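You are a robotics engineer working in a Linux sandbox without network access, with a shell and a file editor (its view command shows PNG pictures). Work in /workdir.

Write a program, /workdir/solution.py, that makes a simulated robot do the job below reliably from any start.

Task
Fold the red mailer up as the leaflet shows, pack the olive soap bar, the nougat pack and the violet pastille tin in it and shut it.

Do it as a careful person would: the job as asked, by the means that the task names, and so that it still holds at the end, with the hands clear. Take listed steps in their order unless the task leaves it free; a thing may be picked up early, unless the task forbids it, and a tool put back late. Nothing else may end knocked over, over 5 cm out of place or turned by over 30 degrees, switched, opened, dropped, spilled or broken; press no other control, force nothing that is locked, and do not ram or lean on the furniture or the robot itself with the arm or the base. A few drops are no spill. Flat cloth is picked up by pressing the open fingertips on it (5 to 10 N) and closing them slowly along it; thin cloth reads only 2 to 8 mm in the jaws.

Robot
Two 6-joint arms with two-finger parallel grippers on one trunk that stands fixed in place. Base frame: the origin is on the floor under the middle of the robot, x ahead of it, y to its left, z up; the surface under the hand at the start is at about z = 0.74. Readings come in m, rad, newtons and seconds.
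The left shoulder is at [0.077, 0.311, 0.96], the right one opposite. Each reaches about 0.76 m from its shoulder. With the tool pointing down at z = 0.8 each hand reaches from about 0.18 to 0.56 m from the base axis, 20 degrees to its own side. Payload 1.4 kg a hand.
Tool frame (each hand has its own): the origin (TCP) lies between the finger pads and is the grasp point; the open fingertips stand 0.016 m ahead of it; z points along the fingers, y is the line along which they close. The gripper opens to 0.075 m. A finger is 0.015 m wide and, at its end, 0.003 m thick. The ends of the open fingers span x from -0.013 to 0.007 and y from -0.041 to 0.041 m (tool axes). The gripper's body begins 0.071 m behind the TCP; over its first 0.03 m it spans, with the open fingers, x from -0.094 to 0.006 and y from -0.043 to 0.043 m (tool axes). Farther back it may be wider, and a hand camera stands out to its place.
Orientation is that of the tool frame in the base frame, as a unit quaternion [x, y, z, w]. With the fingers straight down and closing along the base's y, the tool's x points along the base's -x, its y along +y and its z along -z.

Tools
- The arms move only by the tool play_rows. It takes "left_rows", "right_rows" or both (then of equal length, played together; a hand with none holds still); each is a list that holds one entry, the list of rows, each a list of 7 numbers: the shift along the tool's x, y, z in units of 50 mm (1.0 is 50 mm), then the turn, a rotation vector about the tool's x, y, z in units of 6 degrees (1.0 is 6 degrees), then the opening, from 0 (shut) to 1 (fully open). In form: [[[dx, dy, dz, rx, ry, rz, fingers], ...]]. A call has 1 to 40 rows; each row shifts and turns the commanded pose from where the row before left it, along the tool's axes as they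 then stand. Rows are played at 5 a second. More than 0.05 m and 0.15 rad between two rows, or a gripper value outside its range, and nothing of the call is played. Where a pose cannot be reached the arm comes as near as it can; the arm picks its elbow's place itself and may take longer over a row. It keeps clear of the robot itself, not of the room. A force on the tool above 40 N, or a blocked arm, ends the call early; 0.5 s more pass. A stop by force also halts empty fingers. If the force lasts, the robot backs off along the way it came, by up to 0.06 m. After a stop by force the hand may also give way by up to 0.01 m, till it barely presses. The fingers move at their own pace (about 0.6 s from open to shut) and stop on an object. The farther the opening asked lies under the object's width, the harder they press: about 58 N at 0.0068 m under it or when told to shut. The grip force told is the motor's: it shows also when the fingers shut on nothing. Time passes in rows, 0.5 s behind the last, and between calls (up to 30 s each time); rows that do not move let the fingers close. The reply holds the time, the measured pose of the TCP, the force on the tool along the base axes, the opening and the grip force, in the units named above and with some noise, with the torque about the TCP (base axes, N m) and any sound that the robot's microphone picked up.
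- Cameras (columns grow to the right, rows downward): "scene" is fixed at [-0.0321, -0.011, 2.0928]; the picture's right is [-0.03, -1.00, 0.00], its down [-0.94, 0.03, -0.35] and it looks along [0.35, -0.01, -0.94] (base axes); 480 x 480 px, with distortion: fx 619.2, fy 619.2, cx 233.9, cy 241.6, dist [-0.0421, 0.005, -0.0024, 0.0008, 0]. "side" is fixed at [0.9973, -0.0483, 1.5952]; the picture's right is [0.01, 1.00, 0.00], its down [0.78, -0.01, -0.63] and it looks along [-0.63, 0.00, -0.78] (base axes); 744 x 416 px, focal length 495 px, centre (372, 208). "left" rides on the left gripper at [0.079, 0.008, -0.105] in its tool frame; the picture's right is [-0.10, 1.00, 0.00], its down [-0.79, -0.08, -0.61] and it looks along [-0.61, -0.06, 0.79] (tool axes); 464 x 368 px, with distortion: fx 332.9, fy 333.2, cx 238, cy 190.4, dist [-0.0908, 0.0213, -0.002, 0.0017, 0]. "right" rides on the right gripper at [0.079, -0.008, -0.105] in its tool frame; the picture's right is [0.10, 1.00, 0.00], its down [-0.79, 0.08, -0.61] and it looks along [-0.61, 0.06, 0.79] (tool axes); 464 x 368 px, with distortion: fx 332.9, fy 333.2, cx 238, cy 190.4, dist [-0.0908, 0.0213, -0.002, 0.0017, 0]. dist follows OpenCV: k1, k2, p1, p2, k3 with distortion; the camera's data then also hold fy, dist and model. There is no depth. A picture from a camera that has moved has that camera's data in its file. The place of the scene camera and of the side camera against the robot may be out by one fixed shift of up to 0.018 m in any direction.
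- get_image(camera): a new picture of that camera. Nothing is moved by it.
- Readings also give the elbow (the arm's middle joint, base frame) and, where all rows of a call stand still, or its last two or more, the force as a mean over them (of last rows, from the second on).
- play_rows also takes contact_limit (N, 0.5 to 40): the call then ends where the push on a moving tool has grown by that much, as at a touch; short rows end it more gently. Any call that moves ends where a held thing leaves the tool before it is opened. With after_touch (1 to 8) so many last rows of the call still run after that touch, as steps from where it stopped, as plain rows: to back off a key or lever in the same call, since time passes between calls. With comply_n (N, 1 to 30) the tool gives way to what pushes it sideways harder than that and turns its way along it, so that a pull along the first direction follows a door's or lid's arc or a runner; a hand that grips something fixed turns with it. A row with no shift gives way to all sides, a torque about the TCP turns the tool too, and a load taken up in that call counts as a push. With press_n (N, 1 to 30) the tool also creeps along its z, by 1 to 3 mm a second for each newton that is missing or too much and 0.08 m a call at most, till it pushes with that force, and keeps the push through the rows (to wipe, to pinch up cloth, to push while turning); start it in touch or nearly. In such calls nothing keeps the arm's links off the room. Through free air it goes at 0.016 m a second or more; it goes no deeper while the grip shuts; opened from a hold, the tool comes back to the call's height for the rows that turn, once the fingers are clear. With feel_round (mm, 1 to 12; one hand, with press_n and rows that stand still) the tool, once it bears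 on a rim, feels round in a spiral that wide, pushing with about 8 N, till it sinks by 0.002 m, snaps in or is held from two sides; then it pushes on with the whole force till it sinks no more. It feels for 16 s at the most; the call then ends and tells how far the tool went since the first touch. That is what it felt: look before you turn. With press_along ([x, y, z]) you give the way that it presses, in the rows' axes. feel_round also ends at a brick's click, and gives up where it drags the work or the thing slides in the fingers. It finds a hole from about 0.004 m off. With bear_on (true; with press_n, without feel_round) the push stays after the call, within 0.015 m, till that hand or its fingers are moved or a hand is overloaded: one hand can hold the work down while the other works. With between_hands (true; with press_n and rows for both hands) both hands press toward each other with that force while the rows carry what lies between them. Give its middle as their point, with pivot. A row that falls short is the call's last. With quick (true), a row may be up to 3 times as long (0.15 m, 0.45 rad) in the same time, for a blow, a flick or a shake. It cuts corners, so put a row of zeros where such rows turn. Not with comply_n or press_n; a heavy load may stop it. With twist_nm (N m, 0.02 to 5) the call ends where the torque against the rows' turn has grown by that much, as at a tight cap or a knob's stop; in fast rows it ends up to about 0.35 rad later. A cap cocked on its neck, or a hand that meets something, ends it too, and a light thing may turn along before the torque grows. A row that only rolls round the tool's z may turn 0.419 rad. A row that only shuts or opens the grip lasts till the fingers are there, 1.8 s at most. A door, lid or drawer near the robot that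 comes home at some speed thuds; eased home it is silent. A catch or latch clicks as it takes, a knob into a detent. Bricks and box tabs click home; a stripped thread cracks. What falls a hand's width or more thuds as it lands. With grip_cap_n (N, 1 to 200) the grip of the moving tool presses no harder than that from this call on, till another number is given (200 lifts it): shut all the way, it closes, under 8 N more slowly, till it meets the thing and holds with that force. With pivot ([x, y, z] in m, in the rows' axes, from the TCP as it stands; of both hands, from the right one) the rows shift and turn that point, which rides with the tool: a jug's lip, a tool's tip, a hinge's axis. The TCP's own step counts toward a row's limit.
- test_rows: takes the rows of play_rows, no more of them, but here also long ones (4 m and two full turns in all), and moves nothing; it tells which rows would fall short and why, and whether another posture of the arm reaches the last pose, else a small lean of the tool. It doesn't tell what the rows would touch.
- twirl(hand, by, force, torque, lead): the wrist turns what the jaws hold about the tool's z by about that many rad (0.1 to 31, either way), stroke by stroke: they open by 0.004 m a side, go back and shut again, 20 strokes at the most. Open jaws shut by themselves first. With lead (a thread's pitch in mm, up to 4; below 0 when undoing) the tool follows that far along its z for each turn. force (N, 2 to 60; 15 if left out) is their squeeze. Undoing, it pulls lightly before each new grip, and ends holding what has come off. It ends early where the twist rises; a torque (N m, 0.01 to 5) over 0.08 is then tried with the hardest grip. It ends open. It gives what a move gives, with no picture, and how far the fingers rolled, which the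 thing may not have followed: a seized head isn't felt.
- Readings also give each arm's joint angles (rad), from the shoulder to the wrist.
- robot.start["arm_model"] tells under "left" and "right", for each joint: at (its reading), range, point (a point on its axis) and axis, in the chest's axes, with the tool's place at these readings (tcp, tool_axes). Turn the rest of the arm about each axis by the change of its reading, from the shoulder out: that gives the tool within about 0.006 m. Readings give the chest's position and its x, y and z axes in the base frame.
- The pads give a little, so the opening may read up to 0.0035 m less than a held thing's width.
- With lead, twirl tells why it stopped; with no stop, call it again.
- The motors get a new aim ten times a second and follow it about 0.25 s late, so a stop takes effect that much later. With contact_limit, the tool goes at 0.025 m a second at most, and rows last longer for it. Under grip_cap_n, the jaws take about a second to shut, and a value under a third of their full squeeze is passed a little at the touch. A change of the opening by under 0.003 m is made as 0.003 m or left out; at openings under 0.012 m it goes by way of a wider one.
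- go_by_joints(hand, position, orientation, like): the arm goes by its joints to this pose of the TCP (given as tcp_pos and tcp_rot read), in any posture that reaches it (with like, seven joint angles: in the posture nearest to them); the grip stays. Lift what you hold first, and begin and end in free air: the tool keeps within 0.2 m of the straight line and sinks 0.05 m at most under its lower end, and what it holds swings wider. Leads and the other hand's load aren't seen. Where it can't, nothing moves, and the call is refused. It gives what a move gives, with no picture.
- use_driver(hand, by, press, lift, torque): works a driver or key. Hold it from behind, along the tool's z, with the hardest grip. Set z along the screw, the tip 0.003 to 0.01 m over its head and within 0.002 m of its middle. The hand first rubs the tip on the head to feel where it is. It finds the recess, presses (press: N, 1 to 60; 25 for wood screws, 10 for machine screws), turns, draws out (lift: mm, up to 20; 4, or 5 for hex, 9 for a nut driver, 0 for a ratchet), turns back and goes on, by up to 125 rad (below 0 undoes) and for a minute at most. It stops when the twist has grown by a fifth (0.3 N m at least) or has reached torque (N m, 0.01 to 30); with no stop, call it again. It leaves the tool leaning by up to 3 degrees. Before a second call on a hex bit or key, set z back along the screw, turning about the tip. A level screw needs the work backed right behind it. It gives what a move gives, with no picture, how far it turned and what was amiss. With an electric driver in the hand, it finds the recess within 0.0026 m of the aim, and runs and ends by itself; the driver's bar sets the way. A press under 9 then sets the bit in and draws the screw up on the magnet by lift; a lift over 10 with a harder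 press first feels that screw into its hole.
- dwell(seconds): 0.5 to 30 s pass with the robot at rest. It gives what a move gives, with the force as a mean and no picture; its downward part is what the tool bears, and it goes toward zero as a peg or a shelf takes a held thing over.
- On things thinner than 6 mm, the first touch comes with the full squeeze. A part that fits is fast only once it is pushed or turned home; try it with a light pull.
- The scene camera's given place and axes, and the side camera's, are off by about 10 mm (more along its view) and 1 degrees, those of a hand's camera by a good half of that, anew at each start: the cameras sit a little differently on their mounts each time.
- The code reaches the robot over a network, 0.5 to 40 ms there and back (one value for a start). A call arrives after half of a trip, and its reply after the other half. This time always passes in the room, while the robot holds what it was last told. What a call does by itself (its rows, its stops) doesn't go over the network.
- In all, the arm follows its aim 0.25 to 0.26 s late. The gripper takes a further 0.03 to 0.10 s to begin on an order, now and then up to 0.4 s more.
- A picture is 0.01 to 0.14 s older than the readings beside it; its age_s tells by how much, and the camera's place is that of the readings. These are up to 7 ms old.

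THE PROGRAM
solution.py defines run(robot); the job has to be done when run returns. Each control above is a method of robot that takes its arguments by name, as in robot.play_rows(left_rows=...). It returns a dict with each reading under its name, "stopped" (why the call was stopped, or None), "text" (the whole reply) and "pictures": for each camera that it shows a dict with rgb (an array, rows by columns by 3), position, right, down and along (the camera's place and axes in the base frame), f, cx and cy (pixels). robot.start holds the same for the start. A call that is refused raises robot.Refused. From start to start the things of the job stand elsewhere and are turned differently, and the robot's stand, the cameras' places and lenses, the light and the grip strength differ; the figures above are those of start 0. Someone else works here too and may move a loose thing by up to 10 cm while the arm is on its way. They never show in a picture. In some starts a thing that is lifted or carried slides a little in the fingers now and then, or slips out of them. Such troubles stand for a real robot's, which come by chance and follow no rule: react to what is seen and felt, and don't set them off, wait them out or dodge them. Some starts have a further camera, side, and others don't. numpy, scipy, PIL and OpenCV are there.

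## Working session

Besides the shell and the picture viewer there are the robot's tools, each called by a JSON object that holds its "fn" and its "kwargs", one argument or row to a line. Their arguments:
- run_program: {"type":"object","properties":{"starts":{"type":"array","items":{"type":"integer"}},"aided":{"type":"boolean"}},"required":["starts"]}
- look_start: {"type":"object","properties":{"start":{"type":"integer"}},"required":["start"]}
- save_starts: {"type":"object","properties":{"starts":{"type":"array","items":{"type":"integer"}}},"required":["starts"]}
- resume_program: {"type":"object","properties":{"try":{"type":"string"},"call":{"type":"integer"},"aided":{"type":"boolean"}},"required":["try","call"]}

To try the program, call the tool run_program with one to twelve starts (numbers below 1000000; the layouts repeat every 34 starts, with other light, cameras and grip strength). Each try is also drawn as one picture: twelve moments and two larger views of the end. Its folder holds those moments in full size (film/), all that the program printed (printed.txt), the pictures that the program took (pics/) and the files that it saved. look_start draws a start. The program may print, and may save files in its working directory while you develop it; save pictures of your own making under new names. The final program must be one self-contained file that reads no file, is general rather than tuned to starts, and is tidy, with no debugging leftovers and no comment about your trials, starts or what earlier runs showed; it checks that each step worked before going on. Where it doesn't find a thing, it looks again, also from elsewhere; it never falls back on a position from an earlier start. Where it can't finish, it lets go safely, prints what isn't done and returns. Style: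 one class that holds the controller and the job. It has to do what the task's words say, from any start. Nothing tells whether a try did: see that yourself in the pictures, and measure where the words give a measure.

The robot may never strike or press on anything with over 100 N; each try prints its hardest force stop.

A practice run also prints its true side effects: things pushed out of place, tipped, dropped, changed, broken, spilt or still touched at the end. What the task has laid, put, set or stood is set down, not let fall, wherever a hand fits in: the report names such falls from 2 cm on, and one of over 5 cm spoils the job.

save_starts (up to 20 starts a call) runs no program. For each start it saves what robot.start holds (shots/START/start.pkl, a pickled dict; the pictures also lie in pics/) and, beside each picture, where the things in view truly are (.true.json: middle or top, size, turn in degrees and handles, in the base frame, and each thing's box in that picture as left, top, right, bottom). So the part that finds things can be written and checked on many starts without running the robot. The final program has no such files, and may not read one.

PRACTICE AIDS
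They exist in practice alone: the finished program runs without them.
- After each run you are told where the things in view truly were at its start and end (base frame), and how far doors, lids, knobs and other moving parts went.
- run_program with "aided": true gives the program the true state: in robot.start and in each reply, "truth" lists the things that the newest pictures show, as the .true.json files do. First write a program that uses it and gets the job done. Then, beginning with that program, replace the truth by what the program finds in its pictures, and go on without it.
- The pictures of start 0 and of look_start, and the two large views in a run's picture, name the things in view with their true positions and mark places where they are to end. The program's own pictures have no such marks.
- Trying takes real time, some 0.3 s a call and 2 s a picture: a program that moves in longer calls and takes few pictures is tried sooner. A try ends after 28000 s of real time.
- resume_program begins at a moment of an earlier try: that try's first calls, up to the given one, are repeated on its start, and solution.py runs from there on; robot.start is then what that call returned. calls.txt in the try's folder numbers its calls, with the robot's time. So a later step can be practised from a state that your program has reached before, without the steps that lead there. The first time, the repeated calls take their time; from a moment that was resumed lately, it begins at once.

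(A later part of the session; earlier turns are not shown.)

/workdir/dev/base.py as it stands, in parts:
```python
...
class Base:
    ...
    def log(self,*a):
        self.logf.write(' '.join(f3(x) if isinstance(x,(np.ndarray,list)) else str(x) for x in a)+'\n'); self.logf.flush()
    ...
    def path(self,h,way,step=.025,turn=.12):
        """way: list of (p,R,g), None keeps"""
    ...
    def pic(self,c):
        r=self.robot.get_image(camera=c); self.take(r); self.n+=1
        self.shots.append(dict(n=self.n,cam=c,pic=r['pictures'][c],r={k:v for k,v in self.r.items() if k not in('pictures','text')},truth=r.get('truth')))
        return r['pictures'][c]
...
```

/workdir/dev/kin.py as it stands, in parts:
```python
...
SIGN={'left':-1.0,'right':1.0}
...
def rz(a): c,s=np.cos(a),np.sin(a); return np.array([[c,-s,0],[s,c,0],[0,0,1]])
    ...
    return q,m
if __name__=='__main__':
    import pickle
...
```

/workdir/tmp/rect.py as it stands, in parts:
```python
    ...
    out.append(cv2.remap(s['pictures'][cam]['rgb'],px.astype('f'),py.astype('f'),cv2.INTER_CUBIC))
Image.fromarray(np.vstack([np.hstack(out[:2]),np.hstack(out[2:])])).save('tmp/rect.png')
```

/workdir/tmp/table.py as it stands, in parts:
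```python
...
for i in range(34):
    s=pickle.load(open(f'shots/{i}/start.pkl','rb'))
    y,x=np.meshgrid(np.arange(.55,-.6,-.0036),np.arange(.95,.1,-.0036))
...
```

View /workdir/tmp/m.png

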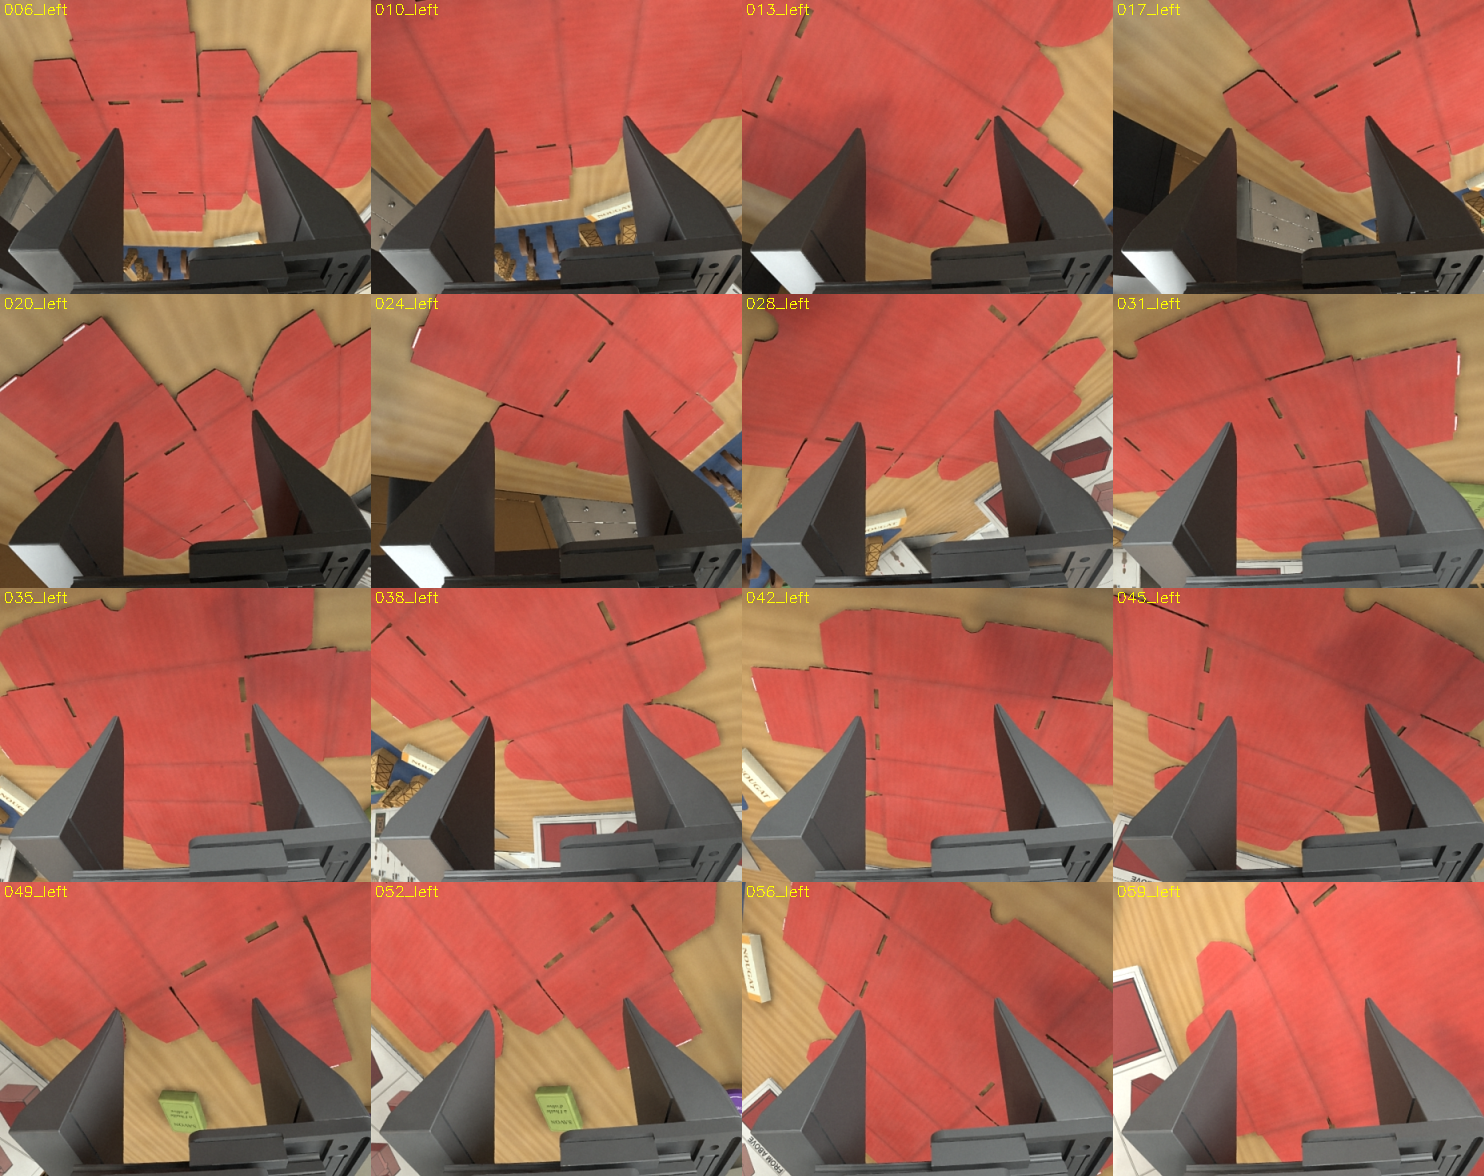

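```bash
cd /workdir; cat > tmp/all.py <<'E'
import pickle,numpy as np,cv2
ims=[]
for i in range(34):
    s=pickle.load(open(f'shots/{i}/start.pkl','rb')); im=s['pictures']['scene']['rgb'][:,:,::-1].copy()
    h,w=im.shape[:2]; k=260/max(h,w); im=cv2.resize(im,None,fx=k,fy=k,interpolation=cv2.INTER_AREA)
    o=np.zeros((260,260,3),'u1'); o[:im.shape[0],:im.shape[1]]=im; cv2.putText(o,str(i),(3,14),0,.5,(0,255,255),1); ims.append(o)
ims+=[np.zeros((260,260,3),'u1')]
cv2.imwrite('tmp/m.png',np.vstack([np.hstack(ims[k*7:k*7+7]) for k in range(5)]))
E
python3 tmp/all.py; python3 -c "
import pickle
s=pickle.load(open('/workdir/runs/012_start6/shots.pkl','rb'))
print(s[2].keys()); print(s[2]['r']); print({k:v for k,v in s[2]['pic'].items() if k!='rgb'})"
```

```text
dict_keys(['n', 'cam', 'pic', 'r', 'truth'])
{'stopped': None, 'clock': 8.3, 'left_tcp_pos': [0.4726, 0.0558, 0.8733], 'left_tcp_rot': [0.708, 0.695, -0.076, 0.099], 'left_ft_force': [1.1, -0.6, -0.3], 'left_mean force': [0.61, -0.24, 0.63], 'left_torque': [0.05, 0.02, 0.06], 'left_grip_width': 0.075, 'left_grip_force': 0.0, 'left_joint angles': [0.545, 0.817, 0.0, 1.082, 1.086, 1.375, -1.028], 'left_elbow': [0.242, 0.19, 1.1412], 'right_tcp_pos': [0.2493, -0.4185, 0.9799], 'right_tcp_rot': [0.002, 1.0, -0.001, -0.003], 'right_ft_force': [-0.7, 0.6, -0.6], 'right_mean force': [-0.32, 0.68, -0.21], 'right_torque': [-0.03, 0.06, -0.02], 'right_grip_width': 0.075, 'right_grip_force': 0.0, 'right_joint angles': [-0.468, -0.035, 0.0, 1.861, 1.319, 1.576, -0.463], 'right_elbow': [0.0697, -0.305, 1.2241], 'chest position': [0.0, -0.0001, 0.9601], 'chest axes': [[1.0, 0.0, 0.0], [0.0, 1.0, 0.0], [0.0, 0.0, 1.0]], 'truth': [{'name': 'red mailer', 'centre': [0.417, -0.08, 0.741], 'size': [0.186, 0.108, 0.003], 'yaw': -90.0,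 'tilt': 0, 'foot_top_z': [0.74, 0.743]}, {'name': 'olive soap bar', 'centre': [0.566, 0.16, 0.748], 'size': [0.046, 0.07, 0.017], 'yaw': -23.0, 'tilt': 0, 'foot_top_z': [0.74, 0.757]}, {'name': 'red mailer inside', 'top': [0.421, -0.08, 0.743], 'size': [0.142, 0.081], 'yaw': -90.0}, {'name': 'nougat pack', 'centre': [0.536, -0.344, 0.748], 'size': [0.032, 0.095, 0.017], 'yaw': -64.0, 'tilt': 0, 'foot_top_z': [0.74, 0.757]}, {'name': 'violet pastille tin', 'centre': [0.382, 0.238, 0.748], 'size': [0.05, 0.05, 0.017], 'yaw': -32.0, 'tilt': 0, 'foot_top_z': [0.74, 0.757]}, {'name': 'red mailer left back ear', 'centre': [0.501, 0.034, 0.741], 'handles': [[0.497, 0.052, 0.741]], 'moves': 'turns', 'axis': [1.0, 0.0, 0.0], 'pivot': [0.503, 0.01, 0.741], 'now': 0.0, 'shut_open': [90.0, 0.0]}, {'name': 'red mailer left wall top', 'centre': [0.417, 0.08, 0.741], 'moves': 'turns', 'axis': [1.0, 0.0, 0.0], 'pivot': [0.417, 0.076, 0.741], 'now': 0.0, 'shut_open': [90.0, 0.0]}, {'name': 'red mailer left outer wall', 'centre': [0.417, 0.045, 0.741], 'moves': 'turns', 'axis': [1.0, 0.0, 0.0], 'pivot': [0.417, 0.013, 0.741], 'now': -0.0, 'shut_open': [90.0, 0.0]}, {'name': 'red mailer left inner wall', 'centre': [0.417, 0.114, 0.741], 'handles': [[0.417, 0.137, 0.741]], 'moves': 'turns', 'axis': [1.0, 0.0, 0.0], 'pivot': [0.417, 0.083, 0.741], 'now': 0.0, 'shut_open': [90.0, 0.0]}, {'name': 'red mailer left lid wing', 'centre': [0.587, 0.025, 0.741], 'handles': [[0.597, 0.048, 0.741]], 'moves': 'turns', 'axis': [1.0, 0.0, 0.0], 'pivot': [0.585, 0.002, 0.741], 'now': 0.0, 'shut_open': [90.0, 0.0]}, {'name': 'red mailer left front ear', 'centre': [0.333, 0.034, 0.741], 'handles': [[0.337, 0.052, 0.741]], 'moves': 'turns', 'axis': [1.0, 0.0, 0.0], 'pivot': [0.331, 0.01, 0.741], 'now': -0.0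, 'shut_open': [90.0, 0.0]}, {'name': 'red mailer back wall', 'centre': [0.503, -0.08, 0.741], 'moves': 'turns', 'axis': [0.0, -1.0, 0.0], 'pivot': [0.471, -0.08, 0.741], 'now': -0.0, 'shut_open': [90.0, 0.0]}, {'name': 'small tower leg', 'centre': [0.299, -0.414, 0.766], 'size': [0.026, 0.026, 0.052], 'yaw': -90.0, 'tilt': 0, 'foot_top_z': [0.74, 0.792]}, {'name': 'red mailer lid', 'centre': [0.586, -0.08, 0.741], 'moves': 'turns', 'axis': [0.0, -1.0, 0.0], 'pivot': [0.534, -0.08, 0.741], 'now': -0.0, 'shut_open': [90.0, 0.0]}, {'name': 'small tower leg', 'centre': [0.305, -0.483, 0.766], 'size': [0.026, 0.026, 0.052], 'yaw': 90.0, 'tilt': 0, 'foot_top_z': [0.74, 0.792]}, {'name': 'red mailer front wall', 'centre': [0.332, -0.08, 0.741], 'moves': 'turns', 'axis': [0.0, 1.0, 0.0], 'pivot': [0.363, -0.08, 0.741], 'now': 0.0, 'shut_open': [90.0, 0.0]}]}
{'position': array([0.4795, 0.1582, 0.9572]), 'right': array([ 0.9925, -0.1087,  0.0572]), 'down': array([-0.1121, -0.611 ,  0.7837]), 'along': array([-0.0503, -0.7842, -0.6185]), 'f': 332.9, 'cx': 238.0, 'cy': 190.4, 'fy': 333.2, 'dist': array([-0.0908,  0.0213, -0.002 ,  0.0017,  0.    ]), 'model': 'radial', 'age_s': 0.048}
```

View /workdir/tmp/m.png

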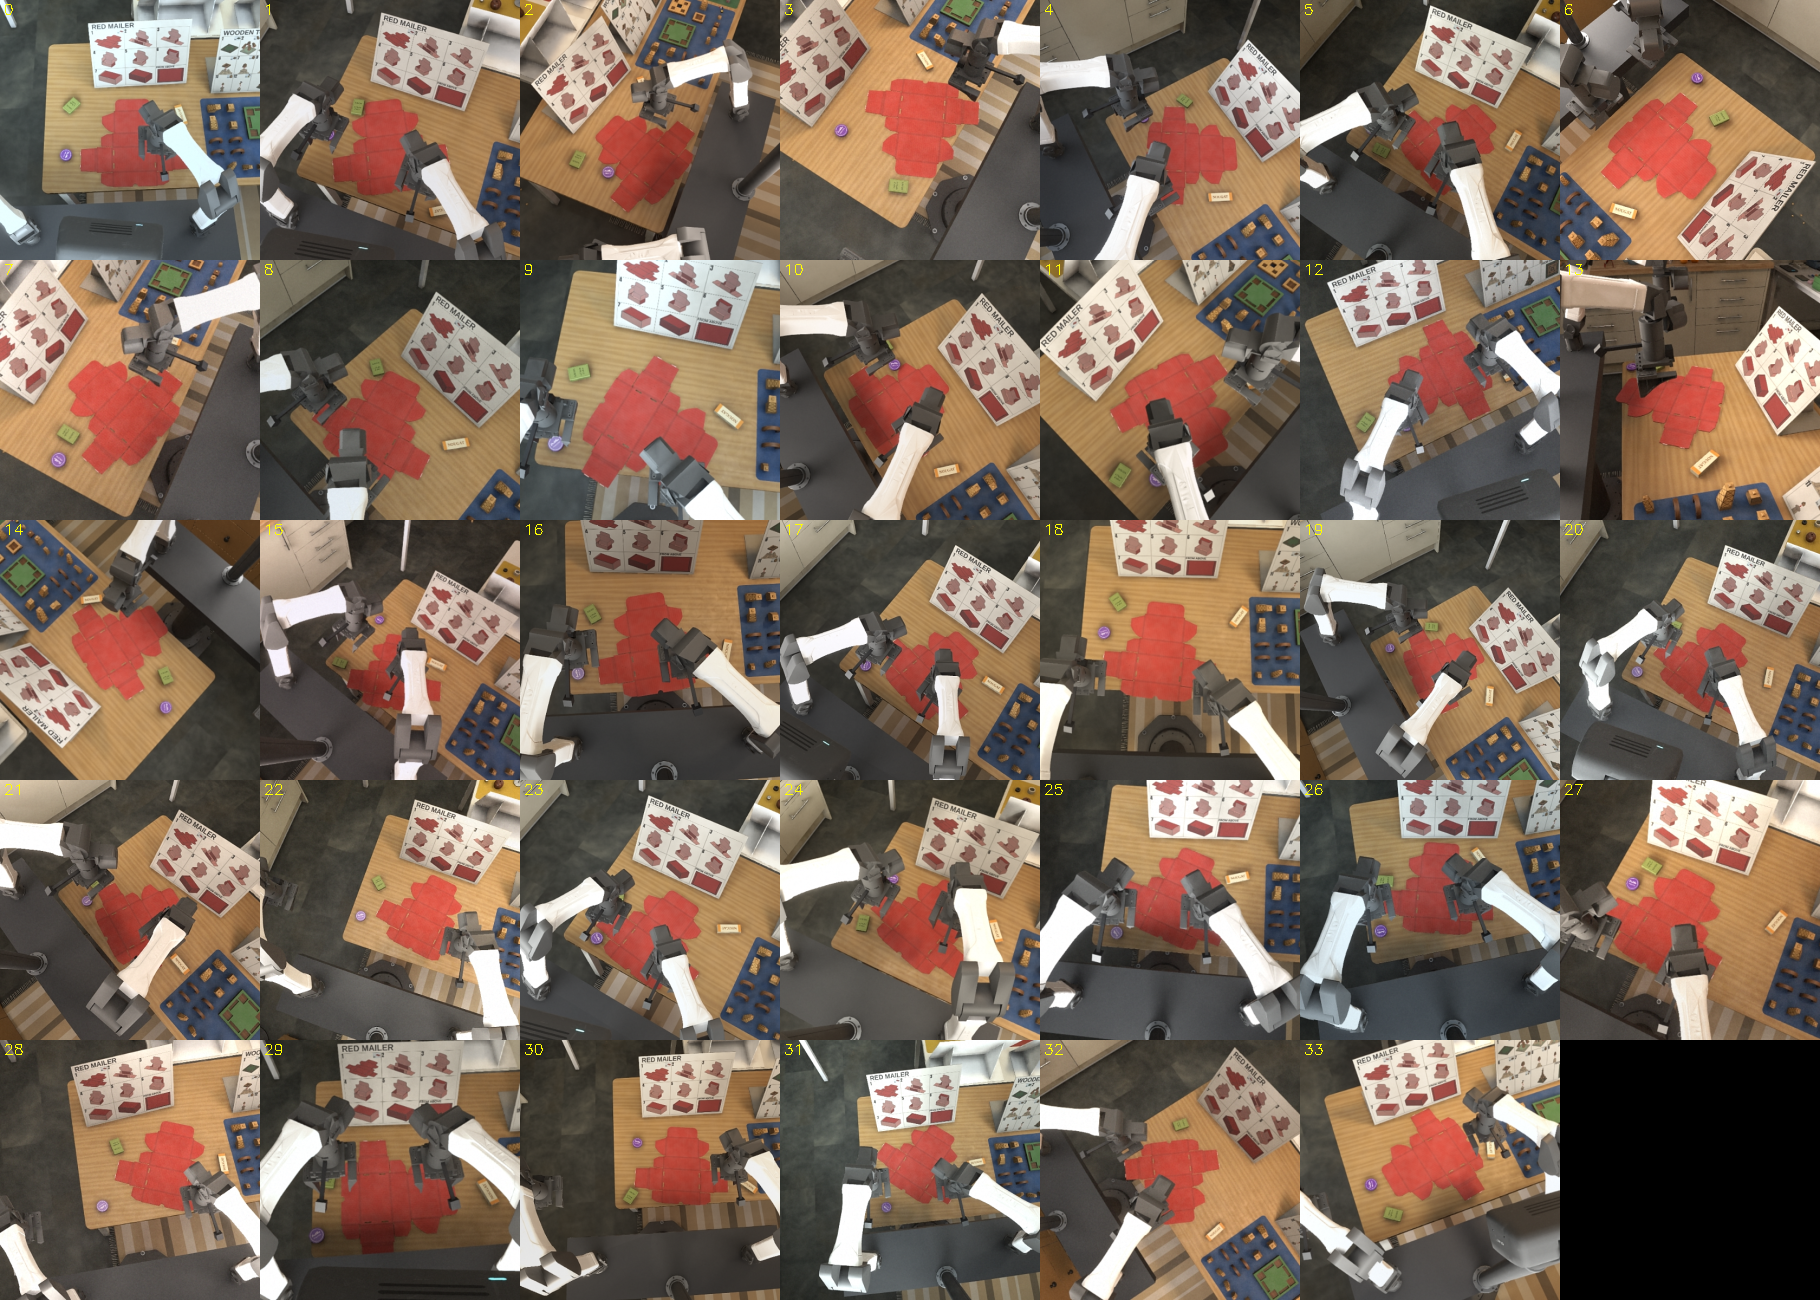

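```bash
cd /workdir; cat > tmp/fit1.py <<'E'
import pickle,sys,numpy as np,cv2
sys.path.insert(0,'dev'); from kin import *
from scipy.optimize import least_squares
from scipy.ndimage import map_coordinates
def projc(p,C):
    x=C[...,0]/C[...,2]; y=C[...,1]/C[...,2]
    if 'dist' in p:
        k1,k2,p1,p2,k3=p['dist']; r2=np.minimum(x*x+y*y,2); s=1+k1*r2+k2*r2*r2+k3*r2**3
        x,y=x*s+2*p1*x*y+p2*(r2+2*x*x), y*s+p1*(r2+2*y*y)+2*p2*x*y
    return np.stack([p['f']*x+p['cx'], p.get('fy',p['f'])*y+p['cy']],-1)
def campose(p):
    R=np.array([p['right'],p['down'],p['along']]).T; u,_,vt=np.linalg.svd(R); return np.array(p['position']),u@vt
def red(rgb):
    a=cv2.GaussianBlur(rgb.astype('f'),(0,0),.6)+4; L=np.log(a)
    return L[...,0]+L[...,2]-2*L[...,1], (a[...,0]-a[...,1])/(a[...,0]+a[...,1])
try: HALF=np.load('tmp/half.npy')
except: HALF=np.array([(.012,-.117),(.09,-.117),(.125,-.115),(.138,-.102),(.138,-.056),(.1563,-.054),(.163,-.049),(.2253,-.049),(.2253,.049),(.163,.049),(.1563,.054),(.138,.056),(.138,.102),(.125,.115),(.09,.117),(.082,.121),(.11,.135),(.136,.17),(.136,.2),(.082,.2216),(.077,.2216),(.077,.26),(.06,.278),(0,.278)])
def samples(step=.004):
    P=[];N=[]
    for a,b in zip(HALF[:-1],HALF[1:]):
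        L=np.linalg.norm(b-a); n=int(L/step)
        for t in (np.arange(n)+.5)/max(n,1): P.append(a+(b-a)*t); N.append(np.array([b[1]-a[1],a[0]-b[0]])/L)
    P=np.array(P);N=np.array(N); return np.vstack([P,P*[-1,1]]),np.vstack([N,N*[-1,1]])
P2,N2=samples()
def edges(pic,F,t,R,X,Xn,rng):
    C=(X-t)@R; a=projc(pic,C); b=projc(pic,(Xn-t)@R); n=b-a; 
    tt=projc(pic,(X+np.cross(Xn-X,[0,0,1])-t)@R)-a; m=np.stack([tt[:,1],-tt[:,0]],1); m/=np.linalg.norm(m,axis=1)[:,None]; n=m*np.sign((m*n).sum(1))[:,None]
    s=np.arange(-rng-3,rng+3.1,.5); Q=a[:,None]+s[None,:,None]*n[:,None]; H,W=F[0].shape
    ok=(C[:,2]>.03)&(a[:,0]>4)&(a[:,0]<W-5)&(a[:,1]>4)&(a[:,1]<H-5)
    f=map_coordinates(F[1],[Q[...,1],Q[...,0]],order=1,mode='nearest'); g=map_coordinates(F[0],[Q[...,1],Q[...,0]],order=1,mode='nearest')
    gr=f[:,4:-8]-f[:,8:-4]; ss=s[6:-6]
    good=(g[:,:-12]>.45)&(g[:,12:]<-.08)
    sc=gr*good; k=np.clip(sc.argmax(1),1,len(ss)-2); i=np.arange(len(k)); y0,y1,y2=gr[i,k-1],gr[i,k],gr[i,k+1]
    d=ss[k]+.5*np.clip((y0-y2)/(2*(y0-2*y1+y2)-1e-9),-1,1); ok&=sc.max(1)>.08
    return ok,a+d[:,None]*n,n
def fitpose(pic,X,Xn,t0,R0):
    F=red(pic['rgb']); x=np.zeros(6)
    def pose(x): return t0+x[:3],R0@Rot.from_rotvec(x[3:]).as_matrix()
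    for rng in (30,20,12,6,3,3):
        ok,E,n=edges(pic,F,*pose(x),X,Xn,rng)
        def res(x):
            t,R=pose(x); return np.r_[((projc(pic,(X[ok]-t)@R)-E[ok])*n[ok]).sum(1),x[:3]/.02*rng/6,x[3:]/.06*rng/6]
        r=least_squares(res,x,loss='cauchy',f_scale=rng/5,x_scale=[.01]*3+[.03]*3); x=r.x
    return pose(x),ok,E,n,np.median(np.abs(r.fun[:-6])),np.linalg.inv(r.jac.T@r.jac)
if __name__=='__main__':
    out={}; rect=[]
    u,v=np.meshgrid(np.arange(-.24,.24,.00025),np.arange(.29,-.13,-.00025))
    for st in (6,0,22):
        S=pickle.load(open(f'runs/012_start{st}/shots.pkl','rb')); m=[t for t in S[0]['truth'] if t['name']=='red mailer'][0]
        c=np.array([*m['centre'][:2],.743]); Rm=rz(np.radians(m['yaw']))
        X=c+np.c_[P2,0*P2[:,0]]@Rm.T; Xn=X+.001*np.c_[N2,0*P2[:,0]]@Rm.T; G=c+np.stack([u,v,0*u],-1)@Rm.T
        for s in S:
            t0,R0=campose(s['pic']); (t,R),ok,E,n,e,cov=fitpose(s['pic'],X,Xn,t0,R0)
            print(st,s['cam'],ok.sum(),'%.2f'%e,np.round((t-t0)*1000,1),np.round(np.degrees(Rot.from_matrix(R0.T@R).as_rotvec()),2),np.round(np.sqrt(np.diag(cov))[:3]*1000,1))
            out[st,s['n']]=dict(t=t,R=R,ok=ok,E=E,n=n,e=e,cov=cov,X=X)
            if s['cam'] in SIGN and ok.sum()>120 and st==6:
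                C=(G-t)@R; q=projc(s['pic'],C).astype('f'); im=cv2.remap(s['pic']['rgb'],q[...,0],q[...,1],cv2.INTER_CUBIC).astype('f')
                w=((q[...,0]>2)&(q[...,0]<460)&(q[...,1]>2)&(q[...,1]<np.where((q[...,0]>165)&(q[...,0]<300),280,135)))*(.2/C[...,2])**5*(C[...,2]>.05)
                rect.append((im*w[...,None],w))
    A=sum(r[0] for r in rect); w=sum(r[1] for r in rect); A=A+A[:,::-1]; w=w+w[:,::-1]
    cv2.imwrite('tmp/rect.png',(A/(w[...,None]+1e-9))[...,::-1].astype('u1')); pickle.dump(out,open('tmp/poses.pkl','wb'))
E
time python3 tmp/fit1.py | head -40
```

```text
6 scene 370 0.61 [13.9 -1.3  0. ] [ 0.15  0.15 -0.92] [8.8 6.7 4. ]
6 side 380 0.54 [13.1 -2.3 11.1] [ 0.15  0.19 -0.91] [4.1 2.8 3.8]
6 left 222 0.71 [15.2 14.5  7.4] [ 3.14 -2.86 -6.6 ] [1.  0.5 0.7]
6 left 138 0.34 [ 8.2 29.3  2.4] [ 3.61 -1.64 -4.91] [2.6 1.7 0.9]
6 left 110 0.39 [17.4 24.8 -4.5] [ 0.07 -3.79 -4.15] [2.5 1.4 0.7]
6 left 120 0.27 [11.6 16.9 -5.1] [-0.08 -2.34 -7.13] [1.  0.6 2.8]
6 left 214 0.84 [ 8.  16.6  4. ] [ 1.15 -3.62 -6.  ] [0.7 0.4 0.8]
6 left 149 0.35 [ 12.7  19.5 -12.2] [-2.56 -1.59 -6.5 ] [1.4 0.8 2.1]
6 left 179 0.44 [17.1 29.6  6.4] [ 5.89 -1.28  0.58] [1.2 2.1 0.7]
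6 left 66 0.45 [ -7.2  -5.6 -27.9] [-1.66  4.02  2.59] [0.7 1.5 2.1]
6 left 123 0.51 [ 9.4 14.3  6.9] [ 5.01  4.75 -0.5 ] [0.6 1.2 1.2]
6 left 169 0.55 [ 1.3  4.6 20.7] [ 7.82  4.66 -1.86] [0.8 1.3 1.6]
6 left 184 0.50 [13.8 16.   2.7] [3.31 6.02 1.02] [0.4 1.8 0.7]
6 left 137 0.58 [11.6  7.9 -1.1] [1.73 6.98 2.89] [0.5 3.3 0.9]
6 left 106 0.68 [14.9  8.3  0.2] [0.83 7.29 2.21] [1.5 2.  2. ]
6 left 137 0.52 [16.1  4.4  5.7] [1.67 8.04 1.39] [2.  2.1 2.2]
6 left 119 0.45 [10.6 23.6 -9.3] [ 1.67  5.23 -1.06] [0.9 2.9 2.4]
6 left 28 0.53 [ 46.2 -85.1  10.3] [-11.8   16.11  -6.26] [11.3 23.9 18.2]
6 right 153 0.67 [-5.3 11.6  3.4] [-1.02 -2.57 -2.2 ] [1.  0.7 1.2]
6 right 111 0.32 [-9.7  5.5 -8.6] [-1.73 -3.08 -2.21] [2.  1.3 2. ]
6 right 159 0.53 [ 4.  -2.6  3.5] [-1.15 -0.24 -3.07] [1.8 1.6 1.8]
6 right 139 0.33 [-1.6 10.   4.8] [ 0.58 -1.78 -2.14] [1.  0.3 0.6]
6 right 133 0.39 [-6.9 -0.6  8.6] [ 1.73 -1.48 -2.93] [2.6 1.5 1.5]
6 right 95 0.38 [-4.9 -3.3  5.6] [-0.53 -2.05 -2.33] [3.2 1.4 2. ]
6 right 148 0.64 [ 4.8 -4.  -5. ] [-2.53  1.05 -1.26] [1.1 1.7 0.8]
6 right 141 0.59 [-1.2 -2.  -9.6] [-3.85  0.68 -0.3 ] [1.6 1.  2.2]
6 right 146 0.65 [-1.4 13.  -4.8] [-3.67  0.23 -0.79] [1.  1.5 0.8]
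6 right 99 0.32 [  5.6 -10.3  -8.5] [-0.44  2.42 -2.49] [2.3 2.6 2.4]
6 right 115 0.76 [ 0.5  8.1 -2.7] [-2.92  0.47  0.7 ] [1.5 1.4 1.7]
6 right 125 0.52 [-3.9  8.6 -4.9] [-3.2   1.4   0.74] [1.1 1.4 0.9]
6 right 199 1.00 [-5.4 -9.9  0.5] [-0.68  3.41  1.69] [1.1 2.3 1.2]
6 right 145 0.47 [-1.8 -6.1 -3.1] [-1.93  3.16  1.63] [1.2 2.5 1.5]
6 right 209 0.83 [ 0.5  8.8 -2.2] [-3.07  0.29  0.08] [0.9 1.1 1.3]
6 right 175 0.63 [-6.7 10.9  8.4] [-2.43 -1.38 -1.46] [1.4 1.6 1.5]
0 scene 373 0.39 [ 10.9 -12.9  14.3] [-0.03  0.78  0.72] [ 7.8 23.   4.7]
0 side 328 0.44 [-10.3  -7.4   5.2] [-0.12 -0.24 -0.05] [3.3 4.8 4.6]
0 left 222 0.60 [11.3 -3.6 -2. ] [ 0.32 -2.67  1.03] [0.8 0.3 0.5]
0 left 156 0.46 [ 4.8  9.1 -6.4] [-0.33 -1.76  1.87] [3.  1.8 1.1]
0 left 107 0.22 [  1.2   5.4 -13.9] [-0.65 -1.06  1.05] [2.  1.3 1.9]
0 left 104 0.46 [ 3.3  9.2 -8.9] [-0.16 -1.51  1.68] [2.6 1.  1.3]
real	0m14.117s
user	0m10.826s
sys	0m3.663s
```

View /workdir/tmp/rect.png

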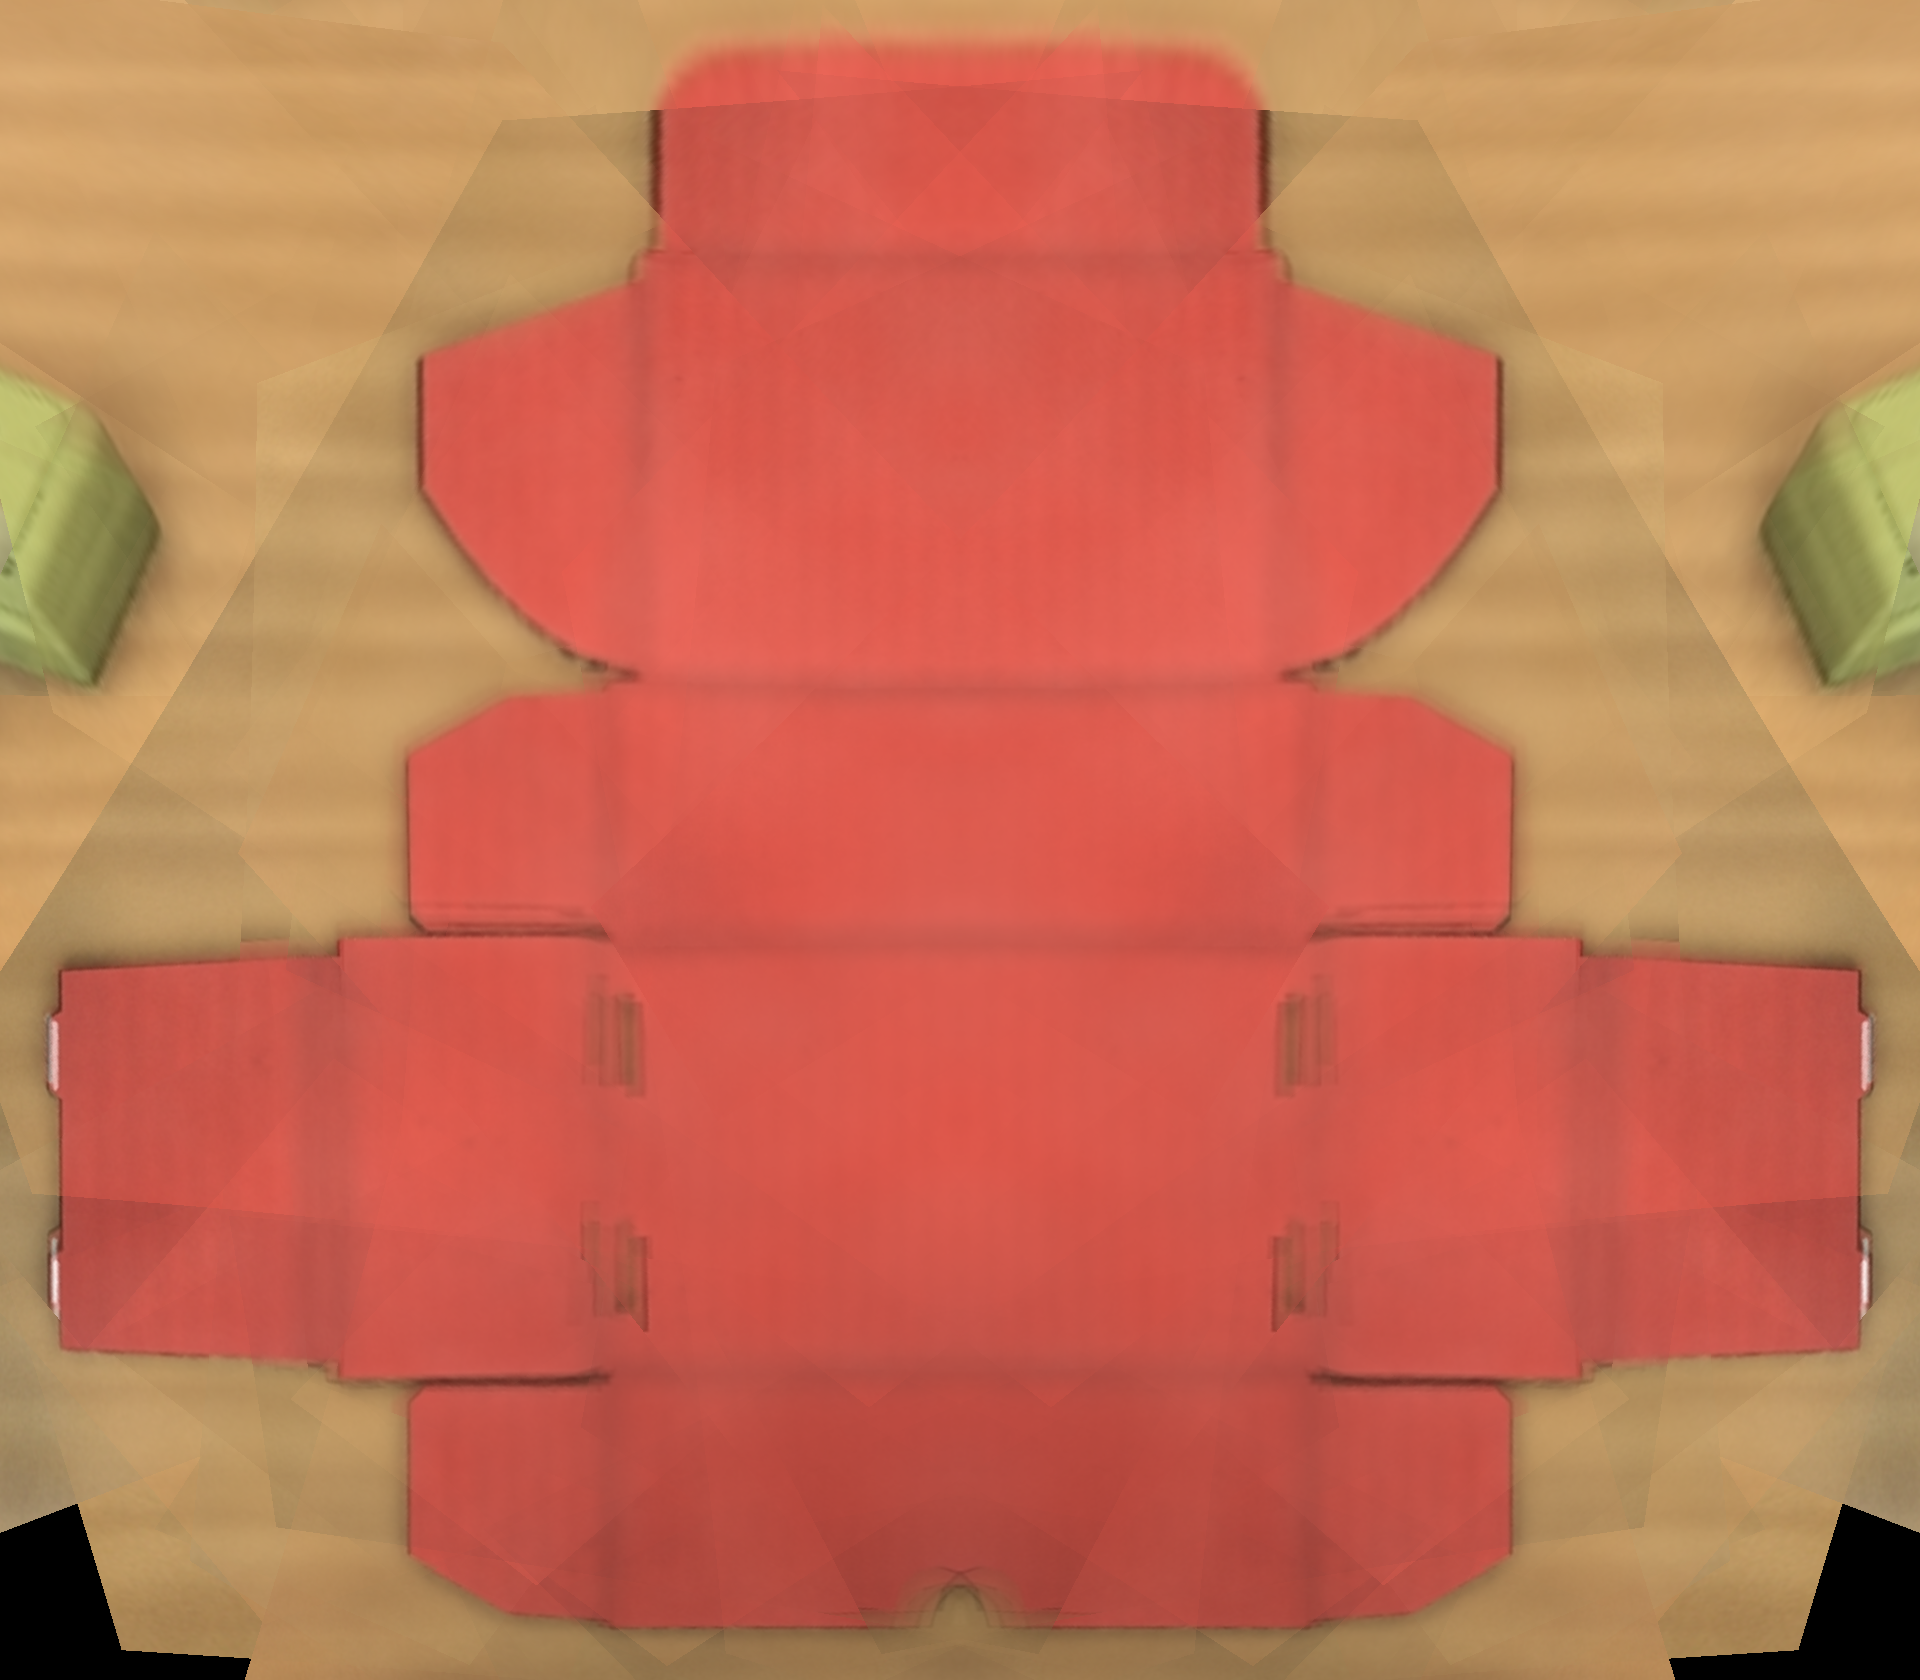

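```bash
cd /workdir; cat > tmp/fit2.py <<'E'
import sys; sys.path.insert(0,'tmp')
import fit1; from fit1 import *
from scipy.sparse import lil_matrix
V=np.array([(0,-.107),(.005,-.1083),(.0087,-.112),(.010,-.117),(.0885,-.117),(.0885,-.115),(.113,-.114),(.138,-.0995),(.138,-.0605),(.134,-.0565),
 (.140,-.055),(.155,-.055),(.155,-.051),(.2253,-.0474),(.2253,-.041),(.2253,-.017),(.2253,.017),(.2253,.041),(.2253,.0474),(.155,.051),(.155,.055),(.140,.055),
 (.134,.0565),(.138,.0605),(.138,.0995),(.113,.114),(.0885,.116),(.084,.120),(.098,.1255),(.111,.136),(.124,.150),(.135,.166),(.135,.199),(.081,.218),(.081,.225),(.075,.225),(.075,.258),(.072,.268),(.065,.275),(.055,.278),(0,.278),
 (.081,.018),(.081,.040),(.086,.040),(.086,.018),(.081,-.040),(.081,-.018),(.086,-.018),(.086,-.040)])
SEG=[(i,i+1) for i in range(40) if i not in(9,14,16,21,26,4,34)]+[(41,42),(43,44),(45,46),(47,48)]
def mk(V,step=.003,n0=None):
    I=[]
    for k,(a,b) in enumerate(SEG):
        n=max(1,int(np.linalg.norm(V[b]-V[a])/step)-1)
        for t in (np.arange(n)+1)/(n+1):
            for s in(1,-1): I.append((a,b,t,s))
    return np.array(I)
def pts(V,I):
    a=V[I[:,0].astype(int)]; b=V[I[:,1].astype(int)]; P=a+(b-a)*I[:,2:3]; d=b-a; N=np.c_[d[:,1],-d[:,0]]/np.linalg.norm(d,axis=1)[:,None]
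    m=np.c_[I[:,3],np.ones(len(I))]; return P*m,N*m
I=mk(V); old=pickle.load(open('tmp/poses.pkl','rb')); D=[]
for st in (6,0,22):
    S=pickle.load(open(f'runs/012_start{st}/shots.pkl','rb')); m=[t for t in S[0]['truth'] if t['name']=='red mailer'][0]
    c=np.array([*m['centre'][:2],.743]); Rm=rz(np.radians(m['yaw']))
    for s in S: D.append(dict(st=st,s=s,c=c,Rm=Rm,t=old[st,s['n']]['t'],R=old[st,s['n']]['R']))
def W(d,P): return d['c']+np.c_[P,0*P[:,0]]@d['Rm'].T
V0=V.copy(); wv=np.ones_like(V)/.004; wv[[7,8,23,24,13,14,15,16,17,18],0]=1/.00005; wv[[3,4,39,40],1]=1/.0003; wv[[0,40],0]=1/.00001
for it in range(4):
    P,N=pts(V,I)
    for d in D:
        X=W(d,P); Xn=W(d,P+.001*N); best=None
        t0,R0=campose(d['s']['pic'])
        if it==0:
            for (t,R) in [(d['t'],d['R']),(t0,R0)]:
                r=fitpose(d['s']['pic'],X,Xn,t,R)
                if best is None or r[1].sum()>best[1].sum(): best=r
            d['t'],d['R']=best[0]
        d['ok'],d['E'],d['n']=edges(d['s']['pic'],red(d['s']['pic']['rgb']),d['t'],d['R'],X,Xn,3)
    # Gauss-Newton with Schur complement
    for k in range(3):
        nv=V.size; H=np.diag(wv.ravel()**2); g=(wv**2*(V-V0)).ravel(); keep=[]
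        P,N=pts(V,I)
        for d in D:
            ok=d['ok']; pic=d['s']['pic']
            def res(P,t,R): return ((projc(pic,(W(d,P)-t)@R)-d['E'][ok])*d['n'][ok]).sum(1)
            r=res(P[ok],d['t'],d['R']); w=1/(1+(r/.6)**2)/.3**2; e=1e-6
            Jc=np.stack([(res(P[ok],d['t']+e*np.eye(6)[j,:3],d['R']@Rot.from_rotvec(e*np.eye(6)[j,3:]).as_matrix())-r)/e for j in range(6)],1)
            Jv=np.zeros((len(r),len(V),2)); Io=I[ok]; ii=np.arange(len(r))
            for j in range(2):
                dd=(res(P[ok]+e*np.eye(2)[j],d['t'],d['R'])-r)/e*(Io[:,3] if j==0 else 1)
                Jv[ii,Io[:,0].astype(int),j]+=dd*(1-Io[:,2]); Jv[ii,Io[:,1].astype(int),j]+=dd*Io[:,2]
            Jv=Jv.reshape(len(r),-1); A=Jc.T*w@Jc+np.eye(6)*100; B=Jc.T*w@Jv; a=Jc.T*w@r; Ai=np.linalg.inv(A)
            H=H+Jv.T*w@Jv-B.T@Ai@B; g=g+Jv.T*w@r-B.T@Ai@a; keep.append((Ai,B,a)); d['e']=np.median(np.abs(r)); d['cov']=Ai
        dv=-np.linalg.solve(H,g); V=V+dv.reshape(-1,2)
        for d,(Ai,B,a) in zip(D,keep):
            x=-Ai@(a+B@dv); d['t']=d['t']+x[:3]; d['R']=d['R']@Rot.from_rotvec(x[3:]).as_matrix()
    print(it,np.mean([d['e'] for d in D]),sum(d['ok'].sum() for d in D))
print(' '.join('%d(%.1f,%.1f)'%(i,*v*1000) for i,v in enumerate(V)))
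for d in D:
    t0,R0=campose(d['s']['pic']); print(d['st'],d['s']['cam'][0],d['ok'].sum(),'%.2f'%d['e'],np.round((d['t']-t0)*1000,1),np.round(np.degrees(Rot.from_matrix(R0.T@d['R']).as_rotvec()),1),np.round(np.sqrt(np.diag(d['cov']))[:3]*1000,1)) if d['st']==6 else 0
pickle.dump((V,I,D),open('tmp/poses2.pkl','wb'))
u,v=np.meshgrid(np.arange(-.24,.24,.00025),np.arange(.29,-.13,-.00025)); A=0;Wt=0
for d in D:
    s=d['s']
    if s['cam'] in SIGN and d['ok'].sum()>120 and d['e']<.3:
        G=d['c']+np.stack([u,v,0*u],-1)@d['Rm'].T
        C=(G-d['t'])@d['R']; q=projc(s['pic'],C).astype('f'); im=cv2.remap(s['pic']['rgb'],q[...,0],q[...,1],cv2.INTER_CUBIC).astype('f')
        w=((q[...,0]>2)&(q[...,0]<460)&(q[...,1]>2)&(q[...,1]<np.where((q[...,0]>185)&(q[...,0]<280),270,125)))*(.2/C[...,2])**4*(C[...,2]>.05)
        A=A+im*w[...,None]; Wt=Wt+w
A=A+A[:,::-1]; Wt=Wt+Wt[:,::-1]; im=(A/(Wt[...,None]+1e-9))[...,::-1].astype('u1').copy()
for p in V: cv2.circle(im,(int((p[0]+.24)/.00025),int((.29-p[1])/.00025)),3,(255,0,0),-1)
cv2.imwrite('tmp/rect.png',im[:,900:])
E
time python3 tmp/fit2.py
```

```text
0 0.14867099407632203 19700
1 0.1384012007354758 19956
2 0.13329511461419669 20129
3 0.13031372886308223 19640
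0(0.0,-105.2) 1(6.4,-106.5) 2(9.8,-112.4) 3(10.4,-115.7) 4(89.0,-115.6) 5(88.8,-113.7) 6(113.6,-112.0) 7(138.7,-97.8) 8(138.7,-65.6) 9(138.6,-56.1) 10(139.7,-54.9) 11(156.5,-55.0) 12(155.1,-50.9) 13(225.2,-47.7) 14(225.2,-41.1) 15(224.7,-72.1) 16(224.6,-49.3) 17(225.2,41.5) 18(225.2,48.5) 19(155.4,51.6) 20(156.2,55.6) 21(141.1,55.7) 22(134.0,56.5) 23(138.5,55.4) 24(138.8,98.8) 25(113.9,113.0) 26(93.0,114.2) 27(85.3,118.0) 28(100.0,123.9) 29(112.0,133.0) 30(124.5,146.9) 31(134.9,162.9) 32(134.9,195.3) 33(81.5,214.0) 34(81.9,225.0) 35(76.9,224.8) 36(76.9,256.6) 37(73.4,267.7) 38(64.9,274.8) 39(55.8,277.0) 40(-0.0,277.1) 41(83.9,16.6) 42(84.0,38.9) 43(87.7,40.5) 44(87.7,18.3) 45(84.0,-39.4) 46(83.9,-17.5) 47(87.7,-18.5) 48(87.6,-40.6)
6 s 428 0.09 [-0.4 -1.2 -1.8] [-0.3  0.7 -1.1] [1.4 1.3 0.6]
6 s 435 0.16 [ 9.9 -5.5  3.2] [ 0.3 -0.  -0.8] [0.6 0.5 0.6]
6 l 278 0.20 [ 5.4 14.6  2. ] [ 2.7 -1.8 -5.9] [0.1 0.1 0.1]
6 l 157 0.10 [ 7.8 21.4 -1.7] [ 3.7 -1.8 -5.4] [0.5 0.2 0.2]
6 l 158 0.12 [18.9 17.2 -8. ] [-0.1 -4.7 -4.1] [0.4 0.3 0.1]
6 l 168 0.13 [ 8.3 17.3 -5.3] [ 0.3 -1.9 -6.8] [0.2 0.1 0.3]
6 l 256 0.17 [ 7.5 13.  -7.2] [ 0.4 -3.1 -5.7] [0.1 0.1 0.1]
6 l 173 0.10 [  9.5  15.8 -14.3] [-2.3 -1.3 -6.5] [0.2 0.1 0.3]
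6 l 247 0.12 [10.2 20.2  2.7] [6.2 0.2 0.6] [0.1 0.1 0.1]
6 l 236 0.14 [ 7.  13.1  7.2] [ 5.9  3.3 -0.4] [0.1 0.1 0.1]
6 l 179 0.15 [11.4 13.9  8. ] [ 5.3  4.9 -0.5] [0.1 0.1 0.1]
6 l 207 0.10 [ 4.5 14.3  6.8] [ 6.2  2.9 -2.1] [0.1 0.1 0.2]
6 l 237 0.20 [15.5 15.1  2. ] [3.4 6.2 1.3] [0.1 0.2 0.1]
6 l 189 0.13 [12.4 14.2 -2.4] [2.  6.2 2.7] [0.1 0.1 0.1]
6 l 151 0.12 [ 9.6  8.7 -6.3] [-0.3  6.3  2.8] [0.2 0.2 0.3]
6 l 193 0.12 [10.6  6.2 -2.6] [0.8 6.9 1.6] [0.3 0.4 0.3]
6 l 150 0.11 [16.1 11.6 -0.5] [1.7 7.5 0. ] [0.1 0.2 0.2]
6 l 57 0.43 [  46.7 -142.3  -67. ] [-27.7  12.5  -6.4] [0.6 0.5 1.1]
6 r 212 0.15 [-0.5  6.8 -5.2] [-2.  -1.2 -2.4] [0.1 0.1 0.1]
6 r 127 0.14 [-6.1  7.2 -7.9] [-1.5 -2.5 -2.1] [0.5 0.2 0.5]
6 r 175 0.11 [-0.7  9.  -1.6] [-1.  -1.3 -3. ] [0.3 0.2 0.4]
6 r 179 0.15 [-3.   9.6 -0.3] [ 0.3 -2.2 -2.5] [0.1 0.1 0.1]
6 r 144 0.22 [-6.5  8.4  4.7] [ 1.4 -0.9 -2.8] [0.4 0.3 0.4]
6 r 100 0.14 [-5.4  6.7 -7.2] [-1.3 -2.3 -2.1] [0.5 0.6 0.6]
6 r 192 0.08 [ -2.1   4.  -10.9] [-3.4 -0.3 -0.8] [0.1 0.1 0.1]
6 r 178 0.11 [ -1.8   4.6 -10.5] [-3.3 -0.2 -0.6] [0.1 0.2 0.1]
6 r 190 0.11 [ -7.1   3.1 -10.7] [-2.9  2.1 -0.7] [0.1 0.1 0.1]
6 r 120 0.07 [ -6.1   3.5 -11.5] [-2.9  1.5 -1.8] [0.4 0.3 0.4]
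6 r 146 0.11 [-2.3  0.9 -9.3] [-3.3  1.5  0.4] [0.1 0.1 0.1]
6 r 170 0.10 [-3.2  1.2 -8.7] [-3.   1.9  0.9] [0.1 0.2 0.1]
6 r 272 0.11 [-4.3  1.2 -6.9] [-2.1  2.5  1.5] [0.1 0.2 0.1]
6 r 177 0.08 [-1.5  3.2 -4.6] [-2.7  2.   0.9] [0.1 0.2 0.2]
6 r 245 0.12 [-1.   3.  -8.3] [-3.4  1.2  0.1] [0.1 0.2 0.2]
6 r 211 0.12 [ 1.6  4.5 -3.8] [-3.3  0.1 -1.4] [0.2 0.2 0.3]
real	0m48.375s
user	0m44.527s
sys	0m7.518s
```

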